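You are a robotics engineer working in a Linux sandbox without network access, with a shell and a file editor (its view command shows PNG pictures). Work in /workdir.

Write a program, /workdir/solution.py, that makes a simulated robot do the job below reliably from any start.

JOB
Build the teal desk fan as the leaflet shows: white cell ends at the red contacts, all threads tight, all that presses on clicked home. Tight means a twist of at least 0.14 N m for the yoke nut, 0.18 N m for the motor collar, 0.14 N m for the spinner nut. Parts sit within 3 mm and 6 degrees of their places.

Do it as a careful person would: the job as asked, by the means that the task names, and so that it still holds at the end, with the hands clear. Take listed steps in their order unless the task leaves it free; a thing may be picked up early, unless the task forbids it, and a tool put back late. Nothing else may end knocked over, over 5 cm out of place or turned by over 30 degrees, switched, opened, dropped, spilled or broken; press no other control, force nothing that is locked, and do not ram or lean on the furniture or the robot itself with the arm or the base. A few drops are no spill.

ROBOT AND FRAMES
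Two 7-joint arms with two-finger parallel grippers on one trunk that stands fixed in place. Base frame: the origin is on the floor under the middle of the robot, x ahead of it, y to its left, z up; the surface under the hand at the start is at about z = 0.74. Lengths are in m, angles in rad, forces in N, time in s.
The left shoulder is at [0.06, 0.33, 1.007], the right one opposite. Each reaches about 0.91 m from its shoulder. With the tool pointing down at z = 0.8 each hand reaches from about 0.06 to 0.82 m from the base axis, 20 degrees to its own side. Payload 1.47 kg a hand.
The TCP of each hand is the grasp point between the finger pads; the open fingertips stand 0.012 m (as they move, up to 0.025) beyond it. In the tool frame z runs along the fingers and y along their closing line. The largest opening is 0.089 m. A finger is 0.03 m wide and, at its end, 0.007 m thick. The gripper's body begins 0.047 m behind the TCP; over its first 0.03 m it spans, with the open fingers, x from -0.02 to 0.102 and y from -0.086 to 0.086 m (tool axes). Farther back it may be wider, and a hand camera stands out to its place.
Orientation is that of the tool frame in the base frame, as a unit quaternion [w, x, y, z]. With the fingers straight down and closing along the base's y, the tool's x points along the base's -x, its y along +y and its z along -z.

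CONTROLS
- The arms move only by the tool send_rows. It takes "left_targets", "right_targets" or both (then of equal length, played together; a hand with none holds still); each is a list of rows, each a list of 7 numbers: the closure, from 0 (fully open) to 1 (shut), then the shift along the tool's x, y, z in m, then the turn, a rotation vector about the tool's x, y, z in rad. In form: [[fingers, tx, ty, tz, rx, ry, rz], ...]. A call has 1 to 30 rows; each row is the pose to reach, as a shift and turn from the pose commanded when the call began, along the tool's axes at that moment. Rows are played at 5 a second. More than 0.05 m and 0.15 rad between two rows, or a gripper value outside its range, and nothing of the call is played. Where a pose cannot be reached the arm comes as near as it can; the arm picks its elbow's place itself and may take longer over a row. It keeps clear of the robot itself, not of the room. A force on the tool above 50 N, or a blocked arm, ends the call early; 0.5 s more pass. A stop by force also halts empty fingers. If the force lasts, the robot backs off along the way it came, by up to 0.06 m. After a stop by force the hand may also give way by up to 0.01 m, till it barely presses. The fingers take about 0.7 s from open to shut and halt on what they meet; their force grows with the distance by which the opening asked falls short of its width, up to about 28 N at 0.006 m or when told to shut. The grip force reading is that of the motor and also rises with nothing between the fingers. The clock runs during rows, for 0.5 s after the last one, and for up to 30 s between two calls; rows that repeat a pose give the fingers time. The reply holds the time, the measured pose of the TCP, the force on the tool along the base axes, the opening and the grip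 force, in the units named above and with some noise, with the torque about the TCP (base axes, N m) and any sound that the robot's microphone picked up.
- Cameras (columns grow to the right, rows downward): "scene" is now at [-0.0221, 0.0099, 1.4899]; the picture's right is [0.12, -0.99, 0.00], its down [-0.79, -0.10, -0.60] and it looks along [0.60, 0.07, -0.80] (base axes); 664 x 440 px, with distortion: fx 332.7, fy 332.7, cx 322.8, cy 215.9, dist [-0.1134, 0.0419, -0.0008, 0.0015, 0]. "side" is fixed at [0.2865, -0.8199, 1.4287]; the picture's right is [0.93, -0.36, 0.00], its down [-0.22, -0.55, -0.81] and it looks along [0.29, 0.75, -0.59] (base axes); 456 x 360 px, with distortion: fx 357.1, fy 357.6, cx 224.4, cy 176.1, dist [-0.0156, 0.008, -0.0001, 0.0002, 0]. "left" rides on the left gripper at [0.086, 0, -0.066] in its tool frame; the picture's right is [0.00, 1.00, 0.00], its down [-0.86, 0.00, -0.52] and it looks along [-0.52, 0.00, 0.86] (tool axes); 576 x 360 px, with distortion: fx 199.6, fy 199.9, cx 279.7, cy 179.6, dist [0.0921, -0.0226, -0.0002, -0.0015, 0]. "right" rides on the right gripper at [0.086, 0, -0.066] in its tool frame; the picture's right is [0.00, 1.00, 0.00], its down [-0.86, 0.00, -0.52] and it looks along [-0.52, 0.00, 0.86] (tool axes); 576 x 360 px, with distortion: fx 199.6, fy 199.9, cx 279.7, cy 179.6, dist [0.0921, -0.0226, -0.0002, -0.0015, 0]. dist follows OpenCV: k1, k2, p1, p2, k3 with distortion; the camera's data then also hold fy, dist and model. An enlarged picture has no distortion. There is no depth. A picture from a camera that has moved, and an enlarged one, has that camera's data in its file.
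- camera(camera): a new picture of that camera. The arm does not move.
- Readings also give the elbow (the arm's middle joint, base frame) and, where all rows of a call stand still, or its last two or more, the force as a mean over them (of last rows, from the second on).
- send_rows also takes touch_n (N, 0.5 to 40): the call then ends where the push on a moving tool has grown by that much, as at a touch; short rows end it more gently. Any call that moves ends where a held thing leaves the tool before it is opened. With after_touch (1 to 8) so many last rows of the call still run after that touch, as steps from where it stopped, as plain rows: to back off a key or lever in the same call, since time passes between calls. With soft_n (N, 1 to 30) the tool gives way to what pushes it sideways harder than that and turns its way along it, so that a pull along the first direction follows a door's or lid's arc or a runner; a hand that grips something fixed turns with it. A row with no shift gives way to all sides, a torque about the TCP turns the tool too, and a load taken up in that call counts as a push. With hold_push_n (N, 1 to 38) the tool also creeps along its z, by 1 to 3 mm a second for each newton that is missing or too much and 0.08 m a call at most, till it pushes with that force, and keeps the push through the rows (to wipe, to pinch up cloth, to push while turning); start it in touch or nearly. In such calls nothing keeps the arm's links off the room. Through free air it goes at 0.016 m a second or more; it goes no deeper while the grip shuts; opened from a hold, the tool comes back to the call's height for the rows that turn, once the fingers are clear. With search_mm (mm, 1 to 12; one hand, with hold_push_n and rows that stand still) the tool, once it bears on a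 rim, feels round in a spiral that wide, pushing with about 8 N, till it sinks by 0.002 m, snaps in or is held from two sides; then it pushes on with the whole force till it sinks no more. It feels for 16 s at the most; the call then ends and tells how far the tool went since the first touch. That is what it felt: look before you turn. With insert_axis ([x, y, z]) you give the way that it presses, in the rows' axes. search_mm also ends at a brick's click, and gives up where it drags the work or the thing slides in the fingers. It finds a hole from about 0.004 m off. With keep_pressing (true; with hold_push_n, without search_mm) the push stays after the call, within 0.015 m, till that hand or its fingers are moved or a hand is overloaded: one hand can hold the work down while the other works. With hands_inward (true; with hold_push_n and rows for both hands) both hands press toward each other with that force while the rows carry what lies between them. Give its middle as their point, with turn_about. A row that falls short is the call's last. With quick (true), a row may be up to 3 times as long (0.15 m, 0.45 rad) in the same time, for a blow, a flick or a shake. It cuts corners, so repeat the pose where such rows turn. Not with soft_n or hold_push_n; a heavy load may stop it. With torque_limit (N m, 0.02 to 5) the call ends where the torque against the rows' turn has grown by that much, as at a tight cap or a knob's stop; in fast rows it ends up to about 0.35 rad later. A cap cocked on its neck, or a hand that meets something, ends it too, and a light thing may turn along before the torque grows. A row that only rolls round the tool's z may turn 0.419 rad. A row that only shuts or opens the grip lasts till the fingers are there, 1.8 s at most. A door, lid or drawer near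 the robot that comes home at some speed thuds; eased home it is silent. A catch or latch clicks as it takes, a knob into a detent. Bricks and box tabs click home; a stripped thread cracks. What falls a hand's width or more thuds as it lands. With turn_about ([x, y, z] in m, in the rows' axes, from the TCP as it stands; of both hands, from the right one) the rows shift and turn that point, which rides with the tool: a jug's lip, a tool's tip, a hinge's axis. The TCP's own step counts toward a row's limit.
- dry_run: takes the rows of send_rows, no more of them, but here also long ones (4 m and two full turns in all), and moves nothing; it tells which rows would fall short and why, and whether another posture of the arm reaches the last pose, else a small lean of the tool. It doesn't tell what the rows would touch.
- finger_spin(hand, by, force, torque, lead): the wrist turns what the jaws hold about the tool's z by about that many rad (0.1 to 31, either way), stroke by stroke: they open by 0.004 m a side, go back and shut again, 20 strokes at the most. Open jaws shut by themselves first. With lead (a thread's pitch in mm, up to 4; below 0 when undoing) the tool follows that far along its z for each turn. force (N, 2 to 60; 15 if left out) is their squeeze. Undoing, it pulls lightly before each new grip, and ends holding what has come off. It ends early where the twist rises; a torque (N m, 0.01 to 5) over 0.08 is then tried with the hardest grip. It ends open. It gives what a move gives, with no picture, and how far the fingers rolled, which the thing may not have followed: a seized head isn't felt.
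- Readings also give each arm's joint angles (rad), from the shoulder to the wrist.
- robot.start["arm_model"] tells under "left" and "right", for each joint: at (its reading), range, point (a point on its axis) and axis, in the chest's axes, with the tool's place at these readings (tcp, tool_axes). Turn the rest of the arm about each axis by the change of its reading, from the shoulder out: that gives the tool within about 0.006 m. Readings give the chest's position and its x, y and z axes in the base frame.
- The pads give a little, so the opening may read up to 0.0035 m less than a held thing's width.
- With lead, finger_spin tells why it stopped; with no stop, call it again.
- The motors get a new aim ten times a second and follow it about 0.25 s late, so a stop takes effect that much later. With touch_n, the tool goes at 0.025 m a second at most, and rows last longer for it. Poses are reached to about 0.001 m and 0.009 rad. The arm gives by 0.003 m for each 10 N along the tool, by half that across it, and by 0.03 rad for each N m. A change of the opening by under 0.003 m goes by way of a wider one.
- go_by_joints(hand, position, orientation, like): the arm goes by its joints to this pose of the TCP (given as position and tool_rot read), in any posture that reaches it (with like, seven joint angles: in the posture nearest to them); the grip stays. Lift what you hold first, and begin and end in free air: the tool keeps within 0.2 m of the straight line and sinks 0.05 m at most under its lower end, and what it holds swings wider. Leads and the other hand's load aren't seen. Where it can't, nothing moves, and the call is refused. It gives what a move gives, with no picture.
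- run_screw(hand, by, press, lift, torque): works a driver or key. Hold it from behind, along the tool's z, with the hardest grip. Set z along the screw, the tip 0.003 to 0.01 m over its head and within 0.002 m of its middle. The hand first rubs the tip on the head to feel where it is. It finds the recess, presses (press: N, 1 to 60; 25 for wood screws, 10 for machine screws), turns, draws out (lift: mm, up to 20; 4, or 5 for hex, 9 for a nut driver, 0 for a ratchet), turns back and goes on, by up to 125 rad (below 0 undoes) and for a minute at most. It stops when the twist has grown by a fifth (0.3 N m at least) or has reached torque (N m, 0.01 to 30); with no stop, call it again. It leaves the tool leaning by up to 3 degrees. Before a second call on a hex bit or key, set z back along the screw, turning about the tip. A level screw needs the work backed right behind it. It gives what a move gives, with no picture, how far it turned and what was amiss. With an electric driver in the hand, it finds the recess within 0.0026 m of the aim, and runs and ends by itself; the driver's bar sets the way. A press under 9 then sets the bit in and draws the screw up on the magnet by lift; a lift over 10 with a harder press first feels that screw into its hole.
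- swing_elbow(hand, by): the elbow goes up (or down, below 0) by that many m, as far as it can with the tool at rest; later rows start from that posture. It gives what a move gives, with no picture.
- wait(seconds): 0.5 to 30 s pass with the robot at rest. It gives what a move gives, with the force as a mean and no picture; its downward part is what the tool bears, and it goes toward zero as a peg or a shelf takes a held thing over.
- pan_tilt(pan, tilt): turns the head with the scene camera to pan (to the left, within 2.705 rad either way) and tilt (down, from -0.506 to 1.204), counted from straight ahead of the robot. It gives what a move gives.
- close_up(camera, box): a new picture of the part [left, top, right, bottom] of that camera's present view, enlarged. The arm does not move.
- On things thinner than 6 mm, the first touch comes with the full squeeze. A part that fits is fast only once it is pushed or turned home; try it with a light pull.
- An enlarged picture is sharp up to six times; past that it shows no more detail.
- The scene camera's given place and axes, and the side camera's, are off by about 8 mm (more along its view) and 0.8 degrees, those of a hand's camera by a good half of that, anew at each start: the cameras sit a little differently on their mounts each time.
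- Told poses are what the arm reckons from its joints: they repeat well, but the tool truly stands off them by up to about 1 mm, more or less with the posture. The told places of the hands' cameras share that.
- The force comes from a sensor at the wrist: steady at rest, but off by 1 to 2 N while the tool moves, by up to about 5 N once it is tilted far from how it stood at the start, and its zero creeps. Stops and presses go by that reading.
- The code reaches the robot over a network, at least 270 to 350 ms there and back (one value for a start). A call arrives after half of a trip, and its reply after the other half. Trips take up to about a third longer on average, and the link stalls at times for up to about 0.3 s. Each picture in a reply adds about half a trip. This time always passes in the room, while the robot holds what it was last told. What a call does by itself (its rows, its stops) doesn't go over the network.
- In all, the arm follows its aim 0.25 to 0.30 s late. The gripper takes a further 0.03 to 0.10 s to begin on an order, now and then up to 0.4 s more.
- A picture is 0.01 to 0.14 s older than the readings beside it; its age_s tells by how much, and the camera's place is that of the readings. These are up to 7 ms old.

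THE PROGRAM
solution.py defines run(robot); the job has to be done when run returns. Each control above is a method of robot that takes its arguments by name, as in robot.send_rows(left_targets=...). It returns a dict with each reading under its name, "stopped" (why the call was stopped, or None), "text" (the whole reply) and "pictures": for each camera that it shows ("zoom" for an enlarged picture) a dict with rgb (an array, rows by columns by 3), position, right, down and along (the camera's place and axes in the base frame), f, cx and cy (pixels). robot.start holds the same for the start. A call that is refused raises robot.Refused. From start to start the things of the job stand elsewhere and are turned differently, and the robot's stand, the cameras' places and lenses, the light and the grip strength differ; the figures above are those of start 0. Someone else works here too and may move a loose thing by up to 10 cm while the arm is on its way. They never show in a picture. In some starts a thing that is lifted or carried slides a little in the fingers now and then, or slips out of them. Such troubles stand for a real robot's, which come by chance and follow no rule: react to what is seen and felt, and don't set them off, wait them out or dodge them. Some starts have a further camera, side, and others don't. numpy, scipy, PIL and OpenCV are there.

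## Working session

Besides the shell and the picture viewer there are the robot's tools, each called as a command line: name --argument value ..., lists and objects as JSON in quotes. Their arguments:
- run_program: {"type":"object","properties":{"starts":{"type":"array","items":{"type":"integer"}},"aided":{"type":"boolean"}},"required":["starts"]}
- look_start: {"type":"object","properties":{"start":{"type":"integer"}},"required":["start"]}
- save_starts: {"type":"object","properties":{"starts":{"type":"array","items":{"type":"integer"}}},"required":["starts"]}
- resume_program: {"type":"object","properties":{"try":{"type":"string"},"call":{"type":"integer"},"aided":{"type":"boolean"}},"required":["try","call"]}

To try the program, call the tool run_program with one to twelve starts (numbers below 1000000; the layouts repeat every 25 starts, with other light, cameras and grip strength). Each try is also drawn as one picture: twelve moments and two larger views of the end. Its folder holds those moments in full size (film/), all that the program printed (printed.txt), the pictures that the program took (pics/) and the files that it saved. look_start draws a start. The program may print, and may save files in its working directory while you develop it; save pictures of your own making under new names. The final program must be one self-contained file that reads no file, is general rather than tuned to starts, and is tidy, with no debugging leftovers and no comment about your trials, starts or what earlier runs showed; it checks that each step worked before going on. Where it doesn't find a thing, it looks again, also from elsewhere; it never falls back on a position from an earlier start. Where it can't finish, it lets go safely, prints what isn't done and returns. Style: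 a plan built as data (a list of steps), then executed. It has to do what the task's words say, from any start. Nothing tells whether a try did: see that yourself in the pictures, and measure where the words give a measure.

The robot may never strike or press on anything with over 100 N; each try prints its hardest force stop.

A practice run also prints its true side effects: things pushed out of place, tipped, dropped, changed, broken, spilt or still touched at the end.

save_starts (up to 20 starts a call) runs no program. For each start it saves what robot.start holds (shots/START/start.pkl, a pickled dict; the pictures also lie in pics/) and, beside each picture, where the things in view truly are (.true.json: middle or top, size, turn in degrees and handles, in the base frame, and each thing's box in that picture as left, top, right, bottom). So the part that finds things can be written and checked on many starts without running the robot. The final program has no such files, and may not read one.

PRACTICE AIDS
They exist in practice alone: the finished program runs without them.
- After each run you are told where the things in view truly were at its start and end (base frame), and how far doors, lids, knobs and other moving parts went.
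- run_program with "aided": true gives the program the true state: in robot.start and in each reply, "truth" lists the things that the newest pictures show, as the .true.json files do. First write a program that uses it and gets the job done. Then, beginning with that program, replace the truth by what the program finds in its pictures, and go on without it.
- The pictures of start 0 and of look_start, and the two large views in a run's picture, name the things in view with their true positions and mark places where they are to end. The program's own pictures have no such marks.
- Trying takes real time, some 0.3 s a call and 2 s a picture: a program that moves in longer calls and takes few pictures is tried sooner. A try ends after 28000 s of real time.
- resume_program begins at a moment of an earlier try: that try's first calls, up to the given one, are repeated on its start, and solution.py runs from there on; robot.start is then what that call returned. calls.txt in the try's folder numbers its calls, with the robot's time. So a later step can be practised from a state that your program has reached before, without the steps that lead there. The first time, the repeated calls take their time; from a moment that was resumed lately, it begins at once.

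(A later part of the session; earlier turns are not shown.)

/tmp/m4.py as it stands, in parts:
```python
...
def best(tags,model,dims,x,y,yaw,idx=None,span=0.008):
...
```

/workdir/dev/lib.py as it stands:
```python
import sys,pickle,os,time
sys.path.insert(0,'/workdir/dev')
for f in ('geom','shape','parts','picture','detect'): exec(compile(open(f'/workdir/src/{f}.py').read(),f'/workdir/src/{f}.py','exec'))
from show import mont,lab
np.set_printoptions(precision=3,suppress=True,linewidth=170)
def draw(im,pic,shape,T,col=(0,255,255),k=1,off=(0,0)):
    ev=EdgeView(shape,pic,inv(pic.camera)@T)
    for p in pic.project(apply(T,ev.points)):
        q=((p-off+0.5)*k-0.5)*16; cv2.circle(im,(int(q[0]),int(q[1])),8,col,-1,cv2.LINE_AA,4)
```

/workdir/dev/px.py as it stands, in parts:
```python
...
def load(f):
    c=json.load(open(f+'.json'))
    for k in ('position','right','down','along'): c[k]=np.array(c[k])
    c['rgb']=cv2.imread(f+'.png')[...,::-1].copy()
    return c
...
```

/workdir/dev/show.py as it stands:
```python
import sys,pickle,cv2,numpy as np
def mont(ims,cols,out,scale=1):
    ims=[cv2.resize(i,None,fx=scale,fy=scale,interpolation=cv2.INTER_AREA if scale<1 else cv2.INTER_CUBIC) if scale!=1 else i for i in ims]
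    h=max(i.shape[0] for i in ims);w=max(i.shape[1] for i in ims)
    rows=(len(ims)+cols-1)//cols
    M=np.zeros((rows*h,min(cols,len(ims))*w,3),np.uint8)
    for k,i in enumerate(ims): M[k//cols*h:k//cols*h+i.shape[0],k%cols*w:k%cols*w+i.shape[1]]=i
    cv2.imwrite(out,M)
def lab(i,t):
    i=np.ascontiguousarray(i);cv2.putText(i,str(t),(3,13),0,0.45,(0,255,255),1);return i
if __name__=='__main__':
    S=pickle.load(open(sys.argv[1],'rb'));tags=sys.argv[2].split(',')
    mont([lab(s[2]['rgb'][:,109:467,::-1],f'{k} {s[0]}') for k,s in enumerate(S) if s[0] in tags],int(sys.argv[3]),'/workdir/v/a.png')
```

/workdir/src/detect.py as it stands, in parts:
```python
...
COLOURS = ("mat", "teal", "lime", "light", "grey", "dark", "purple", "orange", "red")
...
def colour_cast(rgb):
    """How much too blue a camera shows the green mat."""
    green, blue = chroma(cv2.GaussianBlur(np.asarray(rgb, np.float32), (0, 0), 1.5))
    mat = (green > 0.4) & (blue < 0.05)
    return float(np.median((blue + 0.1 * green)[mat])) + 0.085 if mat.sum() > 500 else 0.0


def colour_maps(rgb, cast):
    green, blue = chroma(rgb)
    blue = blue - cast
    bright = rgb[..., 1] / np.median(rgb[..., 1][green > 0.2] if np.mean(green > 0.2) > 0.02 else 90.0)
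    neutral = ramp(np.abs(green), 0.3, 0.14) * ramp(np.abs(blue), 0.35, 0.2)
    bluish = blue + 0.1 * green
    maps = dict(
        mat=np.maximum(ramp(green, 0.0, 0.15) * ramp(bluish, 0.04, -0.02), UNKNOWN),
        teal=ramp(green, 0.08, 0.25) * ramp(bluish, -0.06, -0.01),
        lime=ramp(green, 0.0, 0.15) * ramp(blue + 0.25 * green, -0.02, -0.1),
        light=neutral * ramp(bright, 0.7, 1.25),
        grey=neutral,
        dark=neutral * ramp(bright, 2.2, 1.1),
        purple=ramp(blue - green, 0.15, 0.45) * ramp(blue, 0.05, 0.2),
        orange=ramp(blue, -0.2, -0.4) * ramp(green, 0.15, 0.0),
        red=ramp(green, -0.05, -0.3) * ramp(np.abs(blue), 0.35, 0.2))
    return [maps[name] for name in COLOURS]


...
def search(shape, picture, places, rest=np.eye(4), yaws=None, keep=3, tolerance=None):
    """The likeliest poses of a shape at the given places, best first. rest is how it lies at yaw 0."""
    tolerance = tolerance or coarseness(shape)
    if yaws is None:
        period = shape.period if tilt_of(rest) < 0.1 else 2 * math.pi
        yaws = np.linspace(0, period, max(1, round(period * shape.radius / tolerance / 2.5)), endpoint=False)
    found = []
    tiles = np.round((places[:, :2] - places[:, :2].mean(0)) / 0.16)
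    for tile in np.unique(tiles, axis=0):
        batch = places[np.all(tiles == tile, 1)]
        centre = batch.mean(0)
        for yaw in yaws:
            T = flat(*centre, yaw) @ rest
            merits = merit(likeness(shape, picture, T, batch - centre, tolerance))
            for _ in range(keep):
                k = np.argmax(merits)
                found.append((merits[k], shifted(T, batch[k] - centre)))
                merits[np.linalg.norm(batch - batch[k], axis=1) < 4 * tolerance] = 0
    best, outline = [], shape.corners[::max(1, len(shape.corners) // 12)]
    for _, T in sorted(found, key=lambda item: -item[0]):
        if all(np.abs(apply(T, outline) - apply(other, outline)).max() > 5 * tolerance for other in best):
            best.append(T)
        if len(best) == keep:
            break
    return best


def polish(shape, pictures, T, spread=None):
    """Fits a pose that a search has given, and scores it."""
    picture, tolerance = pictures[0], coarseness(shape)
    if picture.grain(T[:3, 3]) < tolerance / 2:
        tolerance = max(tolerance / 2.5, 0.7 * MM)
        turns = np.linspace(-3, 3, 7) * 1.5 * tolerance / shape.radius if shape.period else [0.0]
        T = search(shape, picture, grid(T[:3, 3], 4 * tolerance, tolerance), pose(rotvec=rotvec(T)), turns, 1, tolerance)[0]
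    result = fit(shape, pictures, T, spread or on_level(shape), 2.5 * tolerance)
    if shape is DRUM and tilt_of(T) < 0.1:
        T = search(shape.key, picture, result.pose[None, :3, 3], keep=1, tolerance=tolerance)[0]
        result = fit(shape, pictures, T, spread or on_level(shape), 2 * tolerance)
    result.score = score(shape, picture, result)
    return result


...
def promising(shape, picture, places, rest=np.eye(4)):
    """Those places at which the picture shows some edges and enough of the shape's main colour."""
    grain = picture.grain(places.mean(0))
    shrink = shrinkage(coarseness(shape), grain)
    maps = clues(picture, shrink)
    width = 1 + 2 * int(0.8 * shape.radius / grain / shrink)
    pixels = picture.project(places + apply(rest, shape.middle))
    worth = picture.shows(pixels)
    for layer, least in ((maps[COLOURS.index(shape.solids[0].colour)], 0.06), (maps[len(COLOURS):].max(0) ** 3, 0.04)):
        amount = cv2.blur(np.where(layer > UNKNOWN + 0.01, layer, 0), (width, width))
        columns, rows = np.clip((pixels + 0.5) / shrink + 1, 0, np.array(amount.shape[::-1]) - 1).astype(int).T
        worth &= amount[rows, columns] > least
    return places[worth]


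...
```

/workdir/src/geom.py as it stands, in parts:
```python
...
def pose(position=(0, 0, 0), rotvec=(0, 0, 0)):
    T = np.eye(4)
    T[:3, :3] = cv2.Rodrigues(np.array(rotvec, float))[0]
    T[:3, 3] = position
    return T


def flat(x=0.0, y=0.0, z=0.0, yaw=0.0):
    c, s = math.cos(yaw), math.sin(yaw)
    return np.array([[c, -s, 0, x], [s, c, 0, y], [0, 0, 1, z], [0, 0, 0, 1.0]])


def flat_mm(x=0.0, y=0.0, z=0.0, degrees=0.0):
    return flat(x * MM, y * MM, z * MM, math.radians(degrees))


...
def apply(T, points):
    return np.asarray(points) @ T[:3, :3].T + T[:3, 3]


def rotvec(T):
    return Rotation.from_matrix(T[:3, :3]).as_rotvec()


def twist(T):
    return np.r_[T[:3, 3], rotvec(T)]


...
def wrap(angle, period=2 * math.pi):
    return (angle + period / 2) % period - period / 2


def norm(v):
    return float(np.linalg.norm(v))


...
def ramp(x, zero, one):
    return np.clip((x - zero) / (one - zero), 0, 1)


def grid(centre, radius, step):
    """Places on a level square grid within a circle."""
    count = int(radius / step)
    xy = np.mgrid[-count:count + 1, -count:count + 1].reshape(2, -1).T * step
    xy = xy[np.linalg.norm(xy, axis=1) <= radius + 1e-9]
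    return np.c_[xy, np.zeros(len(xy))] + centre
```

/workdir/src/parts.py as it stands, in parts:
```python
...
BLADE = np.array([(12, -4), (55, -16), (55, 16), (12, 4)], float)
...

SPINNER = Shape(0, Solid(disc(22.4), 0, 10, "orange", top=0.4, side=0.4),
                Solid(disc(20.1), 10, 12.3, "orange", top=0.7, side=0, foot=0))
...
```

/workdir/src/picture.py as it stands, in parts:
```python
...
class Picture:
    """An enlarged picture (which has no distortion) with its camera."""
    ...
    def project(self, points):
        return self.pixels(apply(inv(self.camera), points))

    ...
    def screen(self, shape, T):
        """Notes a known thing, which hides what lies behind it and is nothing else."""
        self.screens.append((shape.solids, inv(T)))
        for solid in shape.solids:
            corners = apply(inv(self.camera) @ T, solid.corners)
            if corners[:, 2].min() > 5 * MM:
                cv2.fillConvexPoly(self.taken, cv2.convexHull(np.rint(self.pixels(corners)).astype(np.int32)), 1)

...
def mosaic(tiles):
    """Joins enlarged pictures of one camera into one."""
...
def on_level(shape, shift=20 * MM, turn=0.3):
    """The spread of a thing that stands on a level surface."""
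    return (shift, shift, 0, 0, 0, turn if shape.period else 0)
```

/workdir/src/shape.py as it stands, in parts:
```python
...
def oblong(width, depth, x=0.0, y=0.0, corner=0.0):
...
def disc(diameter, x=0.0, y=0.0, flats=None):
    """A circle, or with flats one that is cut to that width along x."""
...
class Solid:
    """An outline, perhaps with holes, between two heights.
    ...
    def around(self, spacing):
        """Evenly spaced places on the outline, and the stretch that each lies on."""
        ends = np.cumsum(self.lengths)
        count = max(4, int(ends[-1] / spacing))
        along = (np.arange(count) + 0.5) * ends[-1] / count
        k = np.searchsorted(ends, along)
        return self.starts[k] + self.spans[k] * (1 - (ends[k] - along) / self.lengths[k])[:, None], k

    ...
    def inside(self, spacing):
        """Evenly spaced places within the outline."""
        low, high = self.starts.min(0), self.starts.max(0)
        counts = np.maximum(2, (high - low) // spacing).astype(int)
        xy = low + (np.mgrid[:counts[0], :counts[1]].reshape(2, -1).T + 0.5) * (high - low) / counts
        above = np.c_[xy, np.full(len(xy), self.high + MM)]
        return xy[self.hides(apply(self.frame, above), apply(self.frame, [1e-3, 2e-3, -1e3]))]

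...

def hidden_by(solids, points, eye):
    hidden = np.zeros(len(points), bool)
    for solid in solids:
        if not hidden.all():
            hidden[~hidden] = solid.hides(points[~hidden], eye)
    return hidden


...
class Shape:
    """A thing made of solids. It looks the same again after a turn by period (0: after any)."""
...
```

```bash
cd /workdir/src; python - <<'E'
s=open('shape.py').read()
s=s.replace('''def hidden_by(solids''','''class Sheet(Solid):
    """A thin, nearly flat face with the given corners."""

    def __init__(self, corners, colour, trust):
        middle = corners.mean(0)
        frame = pose(middle * MM)
        frame[:3, :3] = Rotation.align_vectors([np.cross(corners, np.roll(corners, -1, 0)).sum(0)], [UP])[0].as_matrix()
        level = apply(inv(frame), corners * MM)
        super().__init__(level[:, :2] / MM, -0.1, 0, colour, top=trust, side=0, foot=0, frame=frame)
        self.rim = np.vstack([corners, corners[:1]]) * MM

    def edges(self, eye, spacing):
        xy, k = self.around(spacing)
        ways = np.diff(self.rim, axis=0)[k]
        points = self.rim[k] + ways * (np.linalg.norm(xy - self.starts[k], axis=1) / self.lengths[k])[:, None]
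        out = np.c_[self.outward[k], np.zeros(len(k))] @ self.frame[:3, :3].T
        return points, ways / np.linalg.norm(ways, axis=1, keepdims=True), 10 * out, np.full(len(k), self.trust[0])


def hidden_by(solids''')
open('shape.py','w').write(s)
s=open('parts.py').read()
a=s.index('BLADE =');b=s.index('SPINNER =')
s=s[:a]+'''BLADE = np.array([(10.6, -7.8, 0.2), (23.4, -14.1, 0.2), (37.7, -18.5, 0.2), (54.1, -17.6, 0.2),
                  (54.3, 17.6, 11.3), (41.2, 7.8, 11.3), (27.7, 3.5, 11.0), (13.0, 1.7, 11.1)])
IMPELLER = Shape(
    72,
    Solid(disc(26), 0, 19, "grey", [disc(6.6)], side=0.3, foot=0),
    *(Sheet(apply(flat_mm(degrees=72 * k), BLADE), "grey", 0.4) for k in range(5)))

'''+s[b:]
open('parts.py','w').write(s)
s=open('detect.py').read()
s=s.replace('''        T = search(shape.key, picture, result.pose[None, :3, 3], keep=1, tolerance=tolerance)[0]
        result = fit(shape, pictures, T, spread or on_level(shape), 2 * tolerance)
''','''        poses = search(shape.key, picture, result.pose[None, :3, 3], keep=5, tolerance=tolerance)
        turned = [fit(shape.key, pictures, T, on_level(shape, 0.5 * MM), 2 * tolerance) for T in poses]
        T = max(turned, key=lambda other: other.agreement).pose
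        result = fit(shape, pictures, T, spread or on_level(shape), tolerance)
''')
s=s.replace('''    best, outline = [], shape.corners[::max(1, len(shape.corners) // 12)]
    for _, T in sorted(found, key=lambda item: -item[0]):
        if all(np.abs(apply(T, outline) - apply(other, outline)).max() > 5 * tolerance for other in best):
            best.append(T)
        if len(best) == keep:
            break
    return best
''','''    best = []
    for _, T in sorted(found, key=lambda item: -item[0]):
        near = [other for other in best if norm(apply(T, shape.middle) - apply(other, shape.middle)) < 6 * tolerance]
        apart = [abs(wrap(norm(rotvec(inv(other) @ T)), shape.period or 1e-6)) * shape.radius for other in near]
        if min(apart, default=1.0) > 6 * tolerance and (len(near) < 2 or len(places) == 1):
            best.append(T)
        if len(best) == keep:
            break
    return best
''')
open('detect.py','w').write(s)
E
cd ../dev; (python tdet.py 007 0 1 2 4 5 6 > /tmp/a.txt &  python tdet.py 007 7 8 9 10 11 12 > /tmp/b.txt; wait); cat /tmp/a.txt /tmp/b.txt | grep -v ^start
```

```text
   base 0.85 shell 0.78 drum 0.71 grille 0.87 yoke 0.87 impeller 0.97 cell 0.72 cell 0.48 rack 0.76 weight 0.97 knob 0.97 weight 0.95 knob 0.95 spinner 0.94 collar 0.91 nut 0.91 clip 0.89 board 0.87 motor 0.82 ERR[ 3. 14.],6 cap 0.75 clip 0.62 ERR[ -92. -212.],-11  | rest 0.62 cap t 23
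   base 0.87 shell 0.70 drum 0.74 grille 0.75 yoke 0.91 impeller 0.99 cell 0.82 cell 0.81 rack 0.95 weight 1.00 weight 1.00 cap 0.99 spinner 0.94 knob 0.93 knob 0.92 board 0.91 nut 0.91 collar 0.90 clip 0.89 motor 0.89 clip 0.87  | rest 0.45 weight t 11
   base 0.77 shell 0.79 drum 0.73 grille 0.86 yoke 0.88 impeller 0.95 cell 0.85 cell 0.57 rack 0.78 cap 0.99 knob 0.96 collar 0.96 weight 0.96 knob 0.95 spinner 0.95 motor 0.95 board 0.94 nut 0.92 clip 0.89 clip 0.87 weight 0.77  | rest 0.52 nut t 13
   base 0.89 shell 0.78 drum 0.87 grille 0.71 yoke 0.89 impeller 0.97 cell 0.95 cell 0.71 rack 0.75 weight 1.00 weight 0.98 cap 0.96 knob 0.95 spinner 0.95 nut 0.93 motor 0.91 knob 0.91 clip 0.91 clip 0.88 collar 0.84 board 0.32 ERR[  3. 961.],81  | rest 0.67 knob t 12
   base 0.76 shell 0.73 drum 0.83 grille 0.77 yoke 0.91 impeller 0.93 cell 0.85 cell 0.69 rack 0.74 knob 0.98 weight 0.98 collar 0.96 weight 0.95 knob 0.91 nut 0.88 board 0.87 cap 0.86 clip 0.83 motor 0.82 clip 0.81 spinner 0.77  | rest 0.46 weight t 10
   base 0.83 shell 0.82 drum 0.79 grille 0.82 yoke 0.90 impeller 0.97 cell 0.88 cell 0.59 rack 0.78 weight 1.00 weight 0.96 spinner 0.96 cap 0.95 knob 0.95 knob 0.94 collar 0.93 motor 0.93 board 0.91 nut 0.88 clip 0.88 clip 0.88  | rest 0.47 weight t 9
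   base 0.83 shell 0.75 drum 0.63 grille 0.72 yoke 0.84 impeller 0.96 cell 0.85 cell 0.87 rack 0.84 weight 0.97 knob 0.96 weight 0.95 board 0.91 cap 0.90 knob 0.90 clip 0.87 collar 0.86 spinner 0.83 clip 0.80 motor 0.72 nut 0.48 ERR[ 224. -235.],0  | rest 0.64 cap t 26
   base 0.83 shell 0.83 drum 0.75 grille 0.86 yoke 0.92 impeller 0.98 cell 0.91 cell 0.75 rack 0.95 weight 0.99 knob 0.97 knob 0.95 motor 0.92 clip 0.89 collar 0.88 cap 0.87 weight 0.87 nut 0.85 clip 0.80 board 0.71 spinner 0.66  | rest 0.65 clip t 11
   base 0.83 shell 0.68 drum 0.79 ERR[15.  3.],-1 grille 0.72 yoke 0.90 ERR[ -3. -13.],-3 impeller 0.94 cell 0.89 cell 0.72 ERR[-1. -6.],-9 rack 0.82 weight 0.99 weight 0.98 cap 0.96 knob 0.95 collar 0.94 spinner 0.94 motor 0.94 knob 0.94 board 0.93 clip 0.91 nut 0.90 clip 0.87  | rest 0.46 weight t 11
   base 0.82 shell 0.80 drum 0.70 grille 0.80 yoke 0.86 ERR[ 11. -24.],1 impeller 0.92 cell 0.74 cell 0.70 rack 0.74 weight 0.99 weight 0.99 cap 0.94 knob 0.91 nut 0.90 spinner 0.90 knob 0.90 collar 0.89 clip 0.86 clip 0.82 motor 0.78 board 0.77  | rest 0.47 weight t 11
   base 0.82 shell 0.83 drum 0.84 grille 0.86 yoke 0.92 impeller 0.98 cell 0.93 cell 0.89 rack 0.95 cap 0.98 weight 0.98 weight 0.97 knob 0.97 spinner 0.96 knob 0.96 collar 0.92 board 0.91 motor 0.89 nut 0.85 clip 0.85 clip 0.80  | rest 0.67 clip t 12
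   base 0.87 shell 0.78 drum 0.77 grille 0.85 yoke 0.91 impeller 0.98 cell 0.91 cell 0.84 rack 0.95 weight 0.99 weight 0.99 knob 0.97 spinner 0.97 motor 0.93 collar 0.93 knob 0.93 board 0.93 nut 0.91 clip 0.88 clip 0.87 cap 0.56  | rest 0.46 weight t 7
```

```bash
cd /workdir/dev; python - <<'E'
from lib import *
ims=[]
for s,tn,shape,P in ((0,None,CLIP,(0.757,-0.34)),(4,'dial board',BOARD,None),(7,'yoke nut',NUT,None),(10,'dial board',BOARD,None),(8,'dial board',BOARD,None),(7,'fan motor',MOTOR,None)):
    V=pickle.load(open(f'../runs/007_start{s}/V.pkl','rb'))
    pic=Picture(mosaic(V['zooms']),cast=colour_cast(V['full']['rgb']))
    if P is None: P=[x for x in V['truth'] if x['name']==tn][0]['centre'][:2]
    pl=grid((*P,0.74),0.03,0.002)
    f=max((polish(shape,[pic],T) for T in search(shape,pic,pl)),key=lambda f:f.score)
    print(s,f.score,f.marks,f.agreement,len(promising(shape,pic,f.pose[None,:3,3])))
    u,v=pic.project(f.pose[:3,3]).astype(int); c=pic.rgb[v-60:v+40,u-50:u+50]
    ims.append(cv2.resize(c[...,::-1].astype(np.uint8),None,fx=3,fy=3,interpolation=cv2.INTER_CUBIC)); print(c[60,50],c[55,50],c[5,5],np.median(pic.rgb[...,1]))
mont(ims,6,'/workdir/v/a.png')
E
```

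```text
0 0.5919269165824906 [0.749 0.681 0.642] 0.6949690278551676 1
[10.766 20.656 14.906] [27.137 27.668 25.631] [54.61  80.    63.281] 82.5625
4 0.7014082408348573 [0.902 0.613 0.886] 0.8050614500340987 0
[30.992 34.164 31.996] [146.996 147.277 146.042] [34.517 96.487 70.517] 120.77539
7 0.44095027202149667 [0.94  0.2   0.999] 0.7858792143930593 1
[146.947 146.469 138.469] [150.961 149.492 141.992] [112.089 136.138 117.587] 79.10742
10 0.7670329323213784 [0.878 0.675 0.957] 0.8500397914072279 1
[139.554 139.19  141.803] [153.481 151.981 154.969] [113.612 144.269 132.269] 103.04199
8 0.7519478959929156 [0.768 0.745 0.906] 0.819411443342918 1
[23.312 21.744 23.315] [113.952 114.546 115.006] [218.844 217.547 202.32 ] 108.99902
7 0.7257431613784718 [0.828 0.695 0.898] 0.7686178709936148 1
[38.811 48.624 37.536] [202.075 209.679 203.7  ] [ 82.626 111.967  95.969] 79.10742
```

View /workdir/v/a.png

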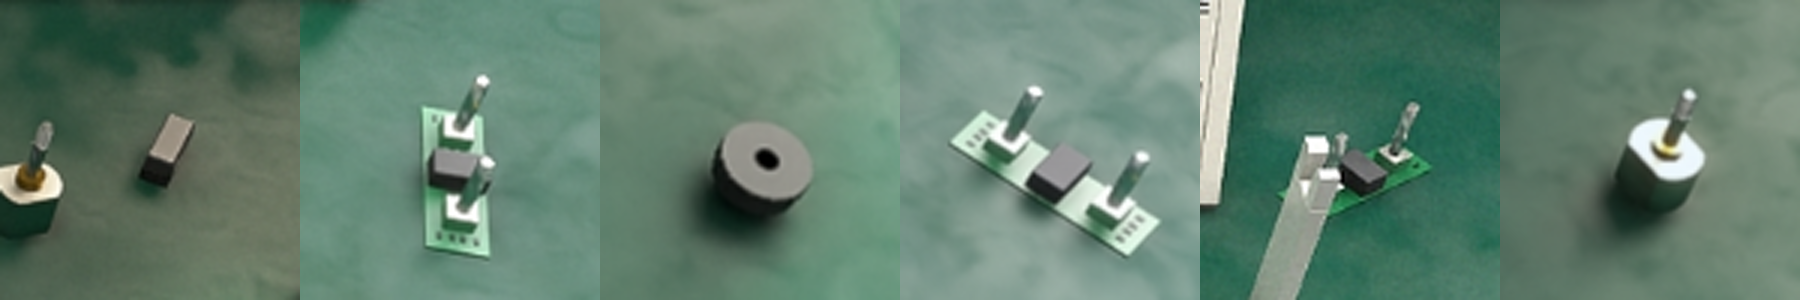

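```bash
cd /workdir/src; python - <<'E'
s=open('detect.py').read()
s=s.replace('''    bright = rgb[..., 1] / np.median(rgb[..., 1][green > 0.2] if np.mean(green > 0.2) > 0.02 else 90.0)
''','''    value = rgb[..., 1]
    usual = float(np.median(value[green > 0.2])) if np.mean(green > 0.2) > 0.02 else 90.0
    nearby = cv2.resize(cv2.medianBlur(value[::6, ::6].astype(np.uint8), 11), value.shape[::-1])
''')
s=s.replace("light=neutral * ramp(bright, 0.7, 1.25)","light=neutral * ramp(value / usual, 0.7, 1.25)")
s=s.replace("dark=neutral * ramp(bright, 2.2, 1.1)","dark=neutral * ramp(value / np.maximum(usual, nearby), 2.0, 1.1)")
s=s.replace("lime=ramp(green, 0.0, 0.15) * ramp(blue + 0.25 * green, -0.02, -0.1)","lime=ramp(green, 0.0, 0.1) * ramp(blue + 0.25 * green, 0.03, -0.06)")
s=s.replace('''    for layer, least in ((maps[COLOURS.index(shape.solids[0].colour)], 0.06), (maps[len(COLOURS):].max(0) ** 3, 0.04)):
''','''    colour = maps[COLOURS.index(max(shape.solids[:2], key=lambda solid: solid.colour == "dark").colour)]
    for layer, least in ((colour, 0.04), (maps[len(COLOURS):].max(0) ** 3, 0.04)):
''')
open('detect.py','w').write(s)
E
cd ../dev; (python tdet.py 007 0 4 > /tmp/a.txt &  python tdet.py 007 7 8 10 > /tmp/b.txt; wait); cat /tmp/a.txt /tmp/b.txt | grep -v ^start
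```

```text
   base 0.85 shell 0.78 drum 0.71 grille 0.87 yoke 0.87 impeller 0.97 cell 0.72 cell 0.48 rack 0.76 weight 0.97 knob 0.97 weight 0.95 knob 0.95 spinner 0.94 collar 0.91 nut 0.91 clip 0.89 board 0.88 motor 0.82 ERR[ 3. 14.],6 cap 0.75 clip 0.69  | rest 0.62 cap t 27
   base 0.89 shell 0.78 drum 0.87 grille 0.71 yoke 0.89 impeller 0.97 cell 0.95 cell 0.71 rack 0.75 weight 1.00 weight 0.98 cap 0.96 knob 0.95 spinner 0.95 nut 0.93 clip 0.93 motor 0.91 knob 0.91 clip 0.88 collar 0.84 board 0.80  | rest 0.47 weight t 15
   base 0.83 shell 0.75 drum 0.63 grille 0.72 yoke 0.84 impeller 0.96 cell 0.85 cell 0.87 rack 0.88 weight 0.97 knob 0.96 weight 0.95 board 0.92 cap 0.90 knob 0.90 nut 0.90 clip 0.87 collar 0.86 clip 0.85 spinner 0.83 motor 0.72  | rest 0.57 cap t 32
   base 0.83 shell 0.83 drum 0.75 grille 0.86 yoke 0.92 impeller 0.98 cell 0.91 cell 0.75 rack 0.95 weight 0.99 knob 0.97 knob 0.95 nut 0.94 motor 0.92 clip 0.90 collar 0.88 clip 0.88 cap 0.87 weight 0.87 board 0.72 spinner 0.66  | rest 0.57 nut t 13
   base 0.82 shell 0.80 drum 0.70 grille 0.80 yoke 0.86 ERR[ 11. -24.],1 impeller 0.92 cell 0.74 cell 0.70 rack 0.74 weight 0.99 weight 0.99 cap 0.94 clip 0.92 knob 0.91 nut 0.90 spinner 0.90 knob 0.90 board 0.90 collar 0.89 clip 0.86 motor 0.78  | rest 0.47 weight t 9
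```

```bash
cd /workdir/src; cat > arm.py <<'E'


# --------------------------------------------------------------------------
# The arms: kinematics, the hand's bulk, moves and cameras
# --------------------------------------------------------------------------

OPEN = 0.0889
DOWN = np.diag([1.0, -1.0, -1.0, 1.0])
UPPER_ARM, FOREARM, WRIST = (0.0525, 0.293), (-0.0775, 0.3425), (-0.076, 0.2469)
STRETCH = 0.638
ROLL_LIMIT = 2.9


class Trouble(Exception):
    """Something did not go as planned; the step is looked at afresh."""


def fingertip(gap):
    """How far the fingertips stand beyond the TCP."""
    return math.sqrt(0.055 ** 2 - (0.035465 - (OPEN - gap) / 2) ** 2) - 0.030039


def tool_down(x, y, z, yaw=0.0, lean=0.0):
    """A tool pose with the camera on the side of yaw, and the fingers leaning that way."""
    return flat(x, y, z, yaw) @ pose(rotvec=(0, -lean, 0)) @ DOWN


def backed(T, distance):
    return T @ pose((0, 0, -distance))


@functools.lru_cache(maxsize=None)
def hand_boxes(gap):
    """Lowest and highest corners of boxes that hold the half of the hand on the tool's +y side."""
    pad, tip = gap / 2 / MM, fingertip(gap) / MM
    fingers = [(-15.5, pad, tip - deep, 15.5, pad + thick, tip - shallow)
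               for shallow, deep, thick in ((0, 6, 8), (6, 14, 11), (14, 26, 16), (26, 40, 23), (40, 75, 36))]
    body = [(-20, 0, -80, 20, pad + 41, -47), (-40, 0, -160, 40, 60, -77),
            (60, 0, -95, 106, 26, -47), (0, 0, -160, 112, 28, -80), (-48, 0, -260, 48, 48, -150)]
    return np.array(fingers + body).reshape(-1, 2, 3) * MM


def box_distance(boxes, points):
    """For each point its distance from the nearest box; below 0 inside."""
    beyond = np.maximum(boxes[:, 0] - points[:, None], points[:, None] - boxes[:, 1])
    return (np.linalg.norm(np.maximum(beyond, 0), axis=2) + np.minimum(beyond.max(2), 0)).min(1)


@functools.lru_cache(maxsize=None)
def fingers_shape(gap):
    """The fingers as the hand's camera sees them."""
    return Shape(360, *(Solid(oblong(32, (high[1] - low[1]) / MM, 0, k * (high[1] + low[1]) / 2 / MM),
                              low[2] / MM, high[2] / MM) for low, high in hand_boxes(gap)[:5] for k in BOTH))


class Camera:
    """One of the robot's cameras, with what has been learnt about how it sits."""

    def __init__(self, robot, name):
        self.robot, self.name = robot, name
        self.lens = robot.start["pictures"][name]
        self.cast = colour_cast(self.lens["rgb"])
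        self.place = Picture(self.lens).told
        self.correction = np.eye(4)
        self.size = np.array(self.lens["rgb"].shape[1::-1])

    def box(self, points):
        """The part of the present view that holds the points."""
        local = apply(inv(self.place @ self.correction), points)
        xy = np.clip(local[:, :2] / np.maximum(local[:, 2:], 0.01), -1.5, 1.5)
        square = np.sum(xy ** 2, 1, keepdims=True)
        k1, k2 = self.lens.get("dist", (0, 0))[:2]
        pixels = self.lens["f"] * xy * (1 + k1 * square + k2 * square ** 2) + [self.lens["cx"], self.lens["cy"]]
        half = np.clip(np.ptp(np.clip(pixels, 0, self.size), axis=0) / 2, self.size / 12, self.size / 2)
        middle = np.clip((np.clip(pixels, 0, self.size).min(0) + np.clip(pixels, 0, self.size).max(0)) / 2,
                         half, self.size - half)
        return [int(x) for x in (*(middle - half), *(middle + half))]

    def enlarge(self, points=None):
        box = [0, 0, *map(int, self.size)] if points is None else self.box(points)
        return self.robot.close_up(camera=self.name, box=box)["pictures"]["zoom"]

    def photo(self, points=None):
        picture = Picture(self.enlarge(points), self.correction, self.cast)
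        self.place = picture.told
        return picture


class Arm:
    """An arm that is kept with its elbow up, and what its hand holds."""

    def __init__(self, robot, side):
        self.robot, self.side = robot, side
        self.sign = 1 if side == "left" else -1
        self.shoulder = np.array([0.06, 0.33 * self.sign, 1.007])
        self.rest = tool_down(0.27, 0.33 * self.sign, 1.22)
        self.camera = Camera(robot, side)
        self.mount = np.eye(4)
        place = self.camera.place
        self.note(robot.start)
        self.mount = inv(self.pose) @ place
        self.closure = 0.0
        self.calibrated = False
        self.held, self.hold = None, None

    def solve(self, T):
        """The joint angles for a tool pose, or None if it is out of comfortable reach."""
        upper, fore = math.hypot(*UPPER_ARM), math.hypot(*FOREARM)
        z, tcp = T[:3, 2], T[:3, 3] - self.shoulder
        front = np.cross(np.cross(UP, tcp), z) * -1
        forward = front = front / norm(front)
        for _ in range(12):
            wrist = tcp - WRIST[1] * z + WRIST[0] * forward
            span = norm(wrist)
            if not 0.16 < span < STRETCH or norm(wrist[:2]) < 0.07:
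                return None
            azimuth, lean = math.atan2(wrist[1], wrist[0]), math.atan2(norm(wrist[:2]), wrist[2])
            q2 = lean - math.acos((upper ** 2 + span ** 2 - fore ** 2) / (2 * upper * span)) - math.atan2(*UPPER_ARM)
            q24 = lean + math.acos((fore ** 2 + span ** 2 - upper ** 2) / (2 * fore * span)) - math.atan2(*FOREARM)
            along = np.array([math.cos(azimuth) * math.sin(q24), math.sin(azimuth) * math.sin(q24), math.cos(q24)])
            before, forward = forward, along - (along @ z) * z + 1e-3 * math.copysign(1, along @ front) * front
            forward = forward / math.copysign(norm(forward), forward @ front)
            if norm(forward - before) < 2e-3:
                break
        else:
            return None
        hinge, across = np.cross(forward, z), np.array([-math.sin(azimuth), math.cos(azimuth), 0])
        q5 = math.atan2(np.cross(across, hinge) @ along, across @ hinge)
        q6 = math.atan2(along @ forward, along @ z)
        q7 = math.atan2(-T[:3, 1] @ forward, T[:3, 0] @ forward)
        if abs(q7) > ROLL_LIMIT or not 0 < q24 - q2 < 3.1 or q6 < -1.5 or abs(q2) > 1.9:
            return None
        return np.array([azimuth, q2, 0, q24 - q2, q5, q6, q7]) * [-self.sign, 1, 1, 1, -self.sign, 1, -self.sign]

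    def links(self, joints):
        """The tool pose for joint angles, and the places of the elbow and the wrist."""
        T, places = pose(self.shoulder), []
        for k, (ahead, up) in enumerate((UPPER_ARM, FOREARM, WRIST)):
            roll, bend = -self.sign * joints[2 * k], joints[2 * k + 1]
            T = T @ flat(yaw=roll) @ pose(rotvec=(0, bend, 0)) @ pose((ahead, 0, up))
            places.append(T[:3, 3])
        return T @ flat(yaw=math.pi - self.sign * joints[6]), places[0], places[1]

    def note(self, reply):
        w, *xyz = reply[self.side + "_tool_rot"]
        self.pose = pose(reply[self.side + "_position"], Rotation.from_quat([*xyz, w]).as_rotvec())
        self.camera.place = self.pose @ self.mount
        self.gap = reply[self.side + "_finger_gap"]
        self.force = np.array(reply[self.side + "_wrist_force"])
        self.torque = np.array(reply[self.side + "_wrist_torque"])
        self.joints = np.array(reply[self.side + "_joint angles"])
        return reply

    def follow(self, *legs, step=0.045, **options):
        """Moves in straight lines. A leg is a tool pose, or an opening of the fingers."""
        rows, last = [], np.zeros(6)
        for leg in legs:
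            if np.isscalar(leg):
                self.closure = float(np.clip(1 - leg / OPEN, 0, 1))
                rows.append([self.closure, *last])
                continue
            goal = twist(inv(self.pose) @ leg)
            roll_only = norm((goal - last)[:5]) < 1e-6
            count = math.ceil(max(norm((goal - last)[:3]) / step, norm((goal - last)[3:]) / (0.4 if roll_only else 0.14), 1))
            rows += [[self.closure, *(last + (goal - last) * (k + 1) / count)] for k in range(count)]
            last = goal
        return self.send(rows, **options)

    def send(self, rows, **options):
        rows = [[float(x) for x in row] for row in rows]
        return self.note(self.robot.send_rows(**{self.side + "_targets": rows}, **options))

    def swing(self, T):
        """Goes to a tool pose by the joints."""
        x, y, z, w = Rotation.from_matrix(T[:3, :3]).as_quat()
        return self.note(self.robot.go_by_joints(
            hand=self.side, position=T[:3, 3].tolist(), orientation=[float(v) for v in (w, x, y, z)],
            like=self.solve(T).tolist()))

    def photo(self, points=None):
        picture = self.camera.photo(points)
        self.pose = picture.told @ inv(self.mount)
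        picture.screen(fingers_shape(round(self.gap, 3)), self.pose)
        return picture
E
cat > ../dev/tik.py <<'E'
from lib import *
exec(open('/workdir/src/arm.py').read())
class R: pass
r=R(); r.start=pickle.load(open('/workdir/shots/0/start.pkl','rb'))
rng=np.random.default_rng(0)
for side in ('left','right'):
    a=Arm(r,side); print(a.mount.round(3)); T=a.links(a.joints)[0]; print(twist(inv(T)@a.pose), a.links(a.joints)[1], r.start[side+'_elbow'])
    n=0;worst=0;t=time.time()
    for k in range(2000):
        T=tool_down(rng.uniform(0.25,0.9),a.shoulder[1]+rng.uniform(-.4,.4),rng.uniform(0.75,1.0),rng.uniform(-3.14,3.14),rng.choice([0,0.3,0.7]))
        q=a.solve(T)
        if q is not None: n+=1; worst=max(worst,np.abs(twist(inv(T)@a.links(q)[0])).max())
    print(n,worst,time.time()-t, a.solve(a.rest))
    for lean in (0,15,30,40,50,60):
        rs=[x for x in np.arange(0.2,1.0,0.01) if a.solve(tool_down(0.06+x,a.shoulder[1],0.765,0,math.radians(lean))) is not None]
        rs2=[x for x in np.arange(0.2,1.0,0.01) if a.solve(tool_down(0.06+x,a.shoulder[1],0.765,0.6,math.radians(lean))) is not None]
        print(lean,min(rs).round(2),max(rs).round(2),len(rs),min(rs2).round(2),max(rs2).round(2),len(rs2))
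E
cd ../dev; python tik.py
```

```text
[[ 0.001 -0.856 -0.517  0.086]
 [ 1.     0.001 -0.     0.   ]
 [ 0.001 -0.517  0.856 -0.066]
 [ 0.     0.     0.     1.   ]]
[-0.007  0.011 -0.     0.    -0.001 -0.   ] [0.043 0.344 1.304] [0.0499, 0.355, 1.3029]
1181 0.000896435789839051 0.3836536407470703 [-0.    -0.713  0.     1.887 -0.     1.968 -0.   ]
0 0.24 0.71 48 0.24 0.71 48
15 0.3 0.77 48 0.43 0.76 34
30 0.34 0.82 49 0.31 0.8 40
40 0.35 0.84 50 0.29 0.81 51
50 0.34 0.86 53 0.27 0.82 46
60 0.43 0.86 44 0.2 0.74 55
[[-0.001 -0.856 -0.517  0.086]
 [ 1.    -0.001 -0.001 -0.   ]
 [ 0.    -0.517  0.856 -0.066]
 [ 0.     0.     0.     1.   ]]
[-0.038 -0.022  0.006  0.    -0.    -0.002] [ 0.054 -0.38   1.3  ] [0.092, -0.4019, 1.2941]
1206 0.0008993628614356767 0.38906311988830566 [ 0.    -0.713  0.     1.887  0.     1.968  0.   ]
0 0.24 0.71 48 0.24 0.71 48
15 0.3 0.77 48 0.43 0.76 34
30 0.34 0.82 49 0.31 0.8 40
40 0.35 0.84 50 0.29 0.81 51
50 0.34 0.86 53 0.27 0.82 46
60 0.43 0.86 44 0.2 0.74 55
```

```bash
cd /workdir/src; python - <<'E'
s=open('arm.py').read()
a=s.index('        T, places = pose(self.shoulder), []');b=s.index('    def note(self')
s=s[:a]+'''        rolls = [flat(yaw=-self.sign * angle) for angle in joints[::2]]
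        bends = [pose(rotvec=(0, angle, 0)) for angle in joints[1::2]]
        upper, fore, hand = (pose((ahead, 0, up)) for ahead, up in (UPPER_ARM, FOREARM, WRIST))
        elbow = pose(self.shoulder) @ rolls[0] @ bends[0] @ rolls[1] @ upper
        wrist = elbow @ bends[1] @ fore
        return wrist @ rolls[2] @ bends[2] @ hand @ rolls[3] @ flat(yaw=math.pi), elbow[:3, 3], wrist[:3, 3]

'''+s[b:]
s=s.replace("front = np.cross(np.cross(UP, tcp), z) * -1","front = np.cross(z, np.cross(UP, tcp))")
open('arm.py','w').write(s)
E
cd ../dev; python tik.py | grep -v '^[0-9]* 0\.[2-4]' ; python - <<'E'
from lib import *
exec(open('/workdir/src/arm.py').read())
class R: pass
for s in range(0,25,4):
    r=R(); r.start=pickle.load(open(f'/workdir/shots/{s}/start.pkl','rb'))
    for side in ('left','right'):
        a=Arm(r,side); c=r.start['pictures'][side]; print(s,side,twist(a.mount).round(4),c['f'],c['cx'],c['dist'][:2],round(a.camera.cast,2),r.start[side+'_position'],r.start[side+'_tool_rot'])
print({k:v for k,v in c.items() if k!='rgb'})
E
```

```text
[[ 0.001 -0.856 -0.517  0.086]
 [ 1.     0.001 -0.     0.   ]
 [ 0.001 -0.517  0.856 -0.066]
 [ 0.     0.     0.     1.   ]]
[-0.     0.001 -0.     0.    -0.001 -0.   ] [0.05  0.355 1.303] [0.0499, 0.355, 1.3029]
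1181 0.000896435789839051 0.4032120704650879 [-0.    -0.713  0.     1.887 -0.     1.968 -0.   ]
[[-0.001 -0.856 -0.517  0.086]
 [ 1.    -0.001 -0.001 -0.   ]
 [ 0.    -0.517  0.856 -0.066]
 [ 0.     0.     0.     1.   ]]
[-0.     0.    -0.     0.    -0.    -0.002] [ 0.092 -0.402  1.294] [0.092, -0.4019, 1.2941]
1206 0.0008993628614356212 0.4015967845916748 [ 0.    -0.713  0.     1.887  0.     1.968  0.   ]
0 left [ 0.086  0.    -0.066 -0.426 -0.426  1.528] 199.6 279.7 [ 0.092 -0.023] -0.07 [0.4325, 0.1649, 1.056] [0.0, 0.0, 1.0, 0.0]
0 right [ 0.086 -0.    -0.066 -0.425 -0.426  1.53 ] 199.6 279.7 [ 0.092 -0.023] -0.07 [0.4371, -0.1512, 1.0351] [0.0, -0.001, 1.0, 0.0]
4 left [ 0.087  0.    -0.066 -0.426 -0.426  1.529] 199.6 279.7 [ 0.092 -0.023] -0.07 [0.3877, 0.0534, 1.0499] [0.0, 0.0, 1.0, 0.0]
4 right [ 0.086  0.    -0.067 -0.425 -0.427  1.528] 199.6 279.7 [ 0.092 -0.023] -0.1 [0.4516, -0.3757, 0.9921] [0.0, 0.0, 1.0, 0.0]
8 left [ 0.086 -0.    -0.066 -0.425 -0.424  1.529] 199.6 279.7 [ 0.092 -0.023] -0.05 [0.387, 0.0596, 1.085] [0.001, 0.0, 1.0, -0.001]
8 right [ 0.086  0.    -0.067 -0.425 -0.424  1.528] 199.6 279.7 [ 0.092 -0.023] -0.08 [0.4203, -0.3293, 1.042] [0.0, 0.001, 1.0, 0.003]
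12 left [ 0.086  0.    -0.066 -0.426 -0.427  1.528] 199.6 279.7 [ 0.092 -0.023] -0.0 [0.4252, 0.1819, 1.0656] [0.0, 0.0, 1.0, 0.0]
12 right [ 0.086 -0.    -0.067 -0.426 -0.427  1.53 ] 199.6 279.7 [ 0.092 -0.023] 0.01 [0.5724, -0.2425, 0.9937] [0.001, 0.0, 1.0, 0.0]
16 left [ 0.086  0.    -0.066 -0.426 -0.425  1.528] 199.6 279.7 [ 0.092 -0.023] -0.06 [0.4268, 0.1781, 1.0039] [0.0, 0.001, 1.0, 0.0]
16 right [ 0.086 -0.    -0.067 -0.427 -0.425  1.529] 199.6 279.7 [ 0.092 -0.023] -0.06 [0.4465, -0.1199, 0.9944] [-0.001, 0.0, 1.0, -0.001]
20 left [ 0.086  0.    -0.066 -0.427 -0.424  1.528] 199.6 279.7 [ 0.092 -0.023] -0.05 [0.4393, 0.1455, 1.0582] [0.0, 0.0, 1.0, 0.0]
20 right [ 0.086 -0.    -0.067 -0.428 -0.426  1.528] 199.6 279.7 [ 0.092 -0.023] -0.03 [0.4251, -0.1834, 1.0765] [0.0, 0.0, 1.0, 0.0]
24 left [ 0.087 -0.001 -0.066 -0.426 -0.427  1.529] 199.6 279.7 [ 0.092 -0.023] -0.01 [0.414, 0.2069, 1.0337] [0.0, 0.0, 1.0, 0.0]
24 right [ 0.087  0.    -0.067 -0.426 -0.427  1.53 ] 199.6 279.7 [ 0.092 -0.023] -0.05 [0.4393, -0.1467, 0.9877] [0.0, -0.001, 1.0, 0.0]
{'position': array([ 0.352, -0.147,  1.055]), 'right': array([-0.001,  1.   , -0.   ]), 'down': array([0.855, 0.001, 0.518]), 'along': array([ 0.518, -0.   , -0.855]), 'f': 199.6, 'cx': 279.7, 'cy': 179.6, 'fy': 199.9, 'dist': array([ 0.092, -0.023, -0.   , -0.002,  0.   ]), 'model': 'radial', 'age_s': 0.039}
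```

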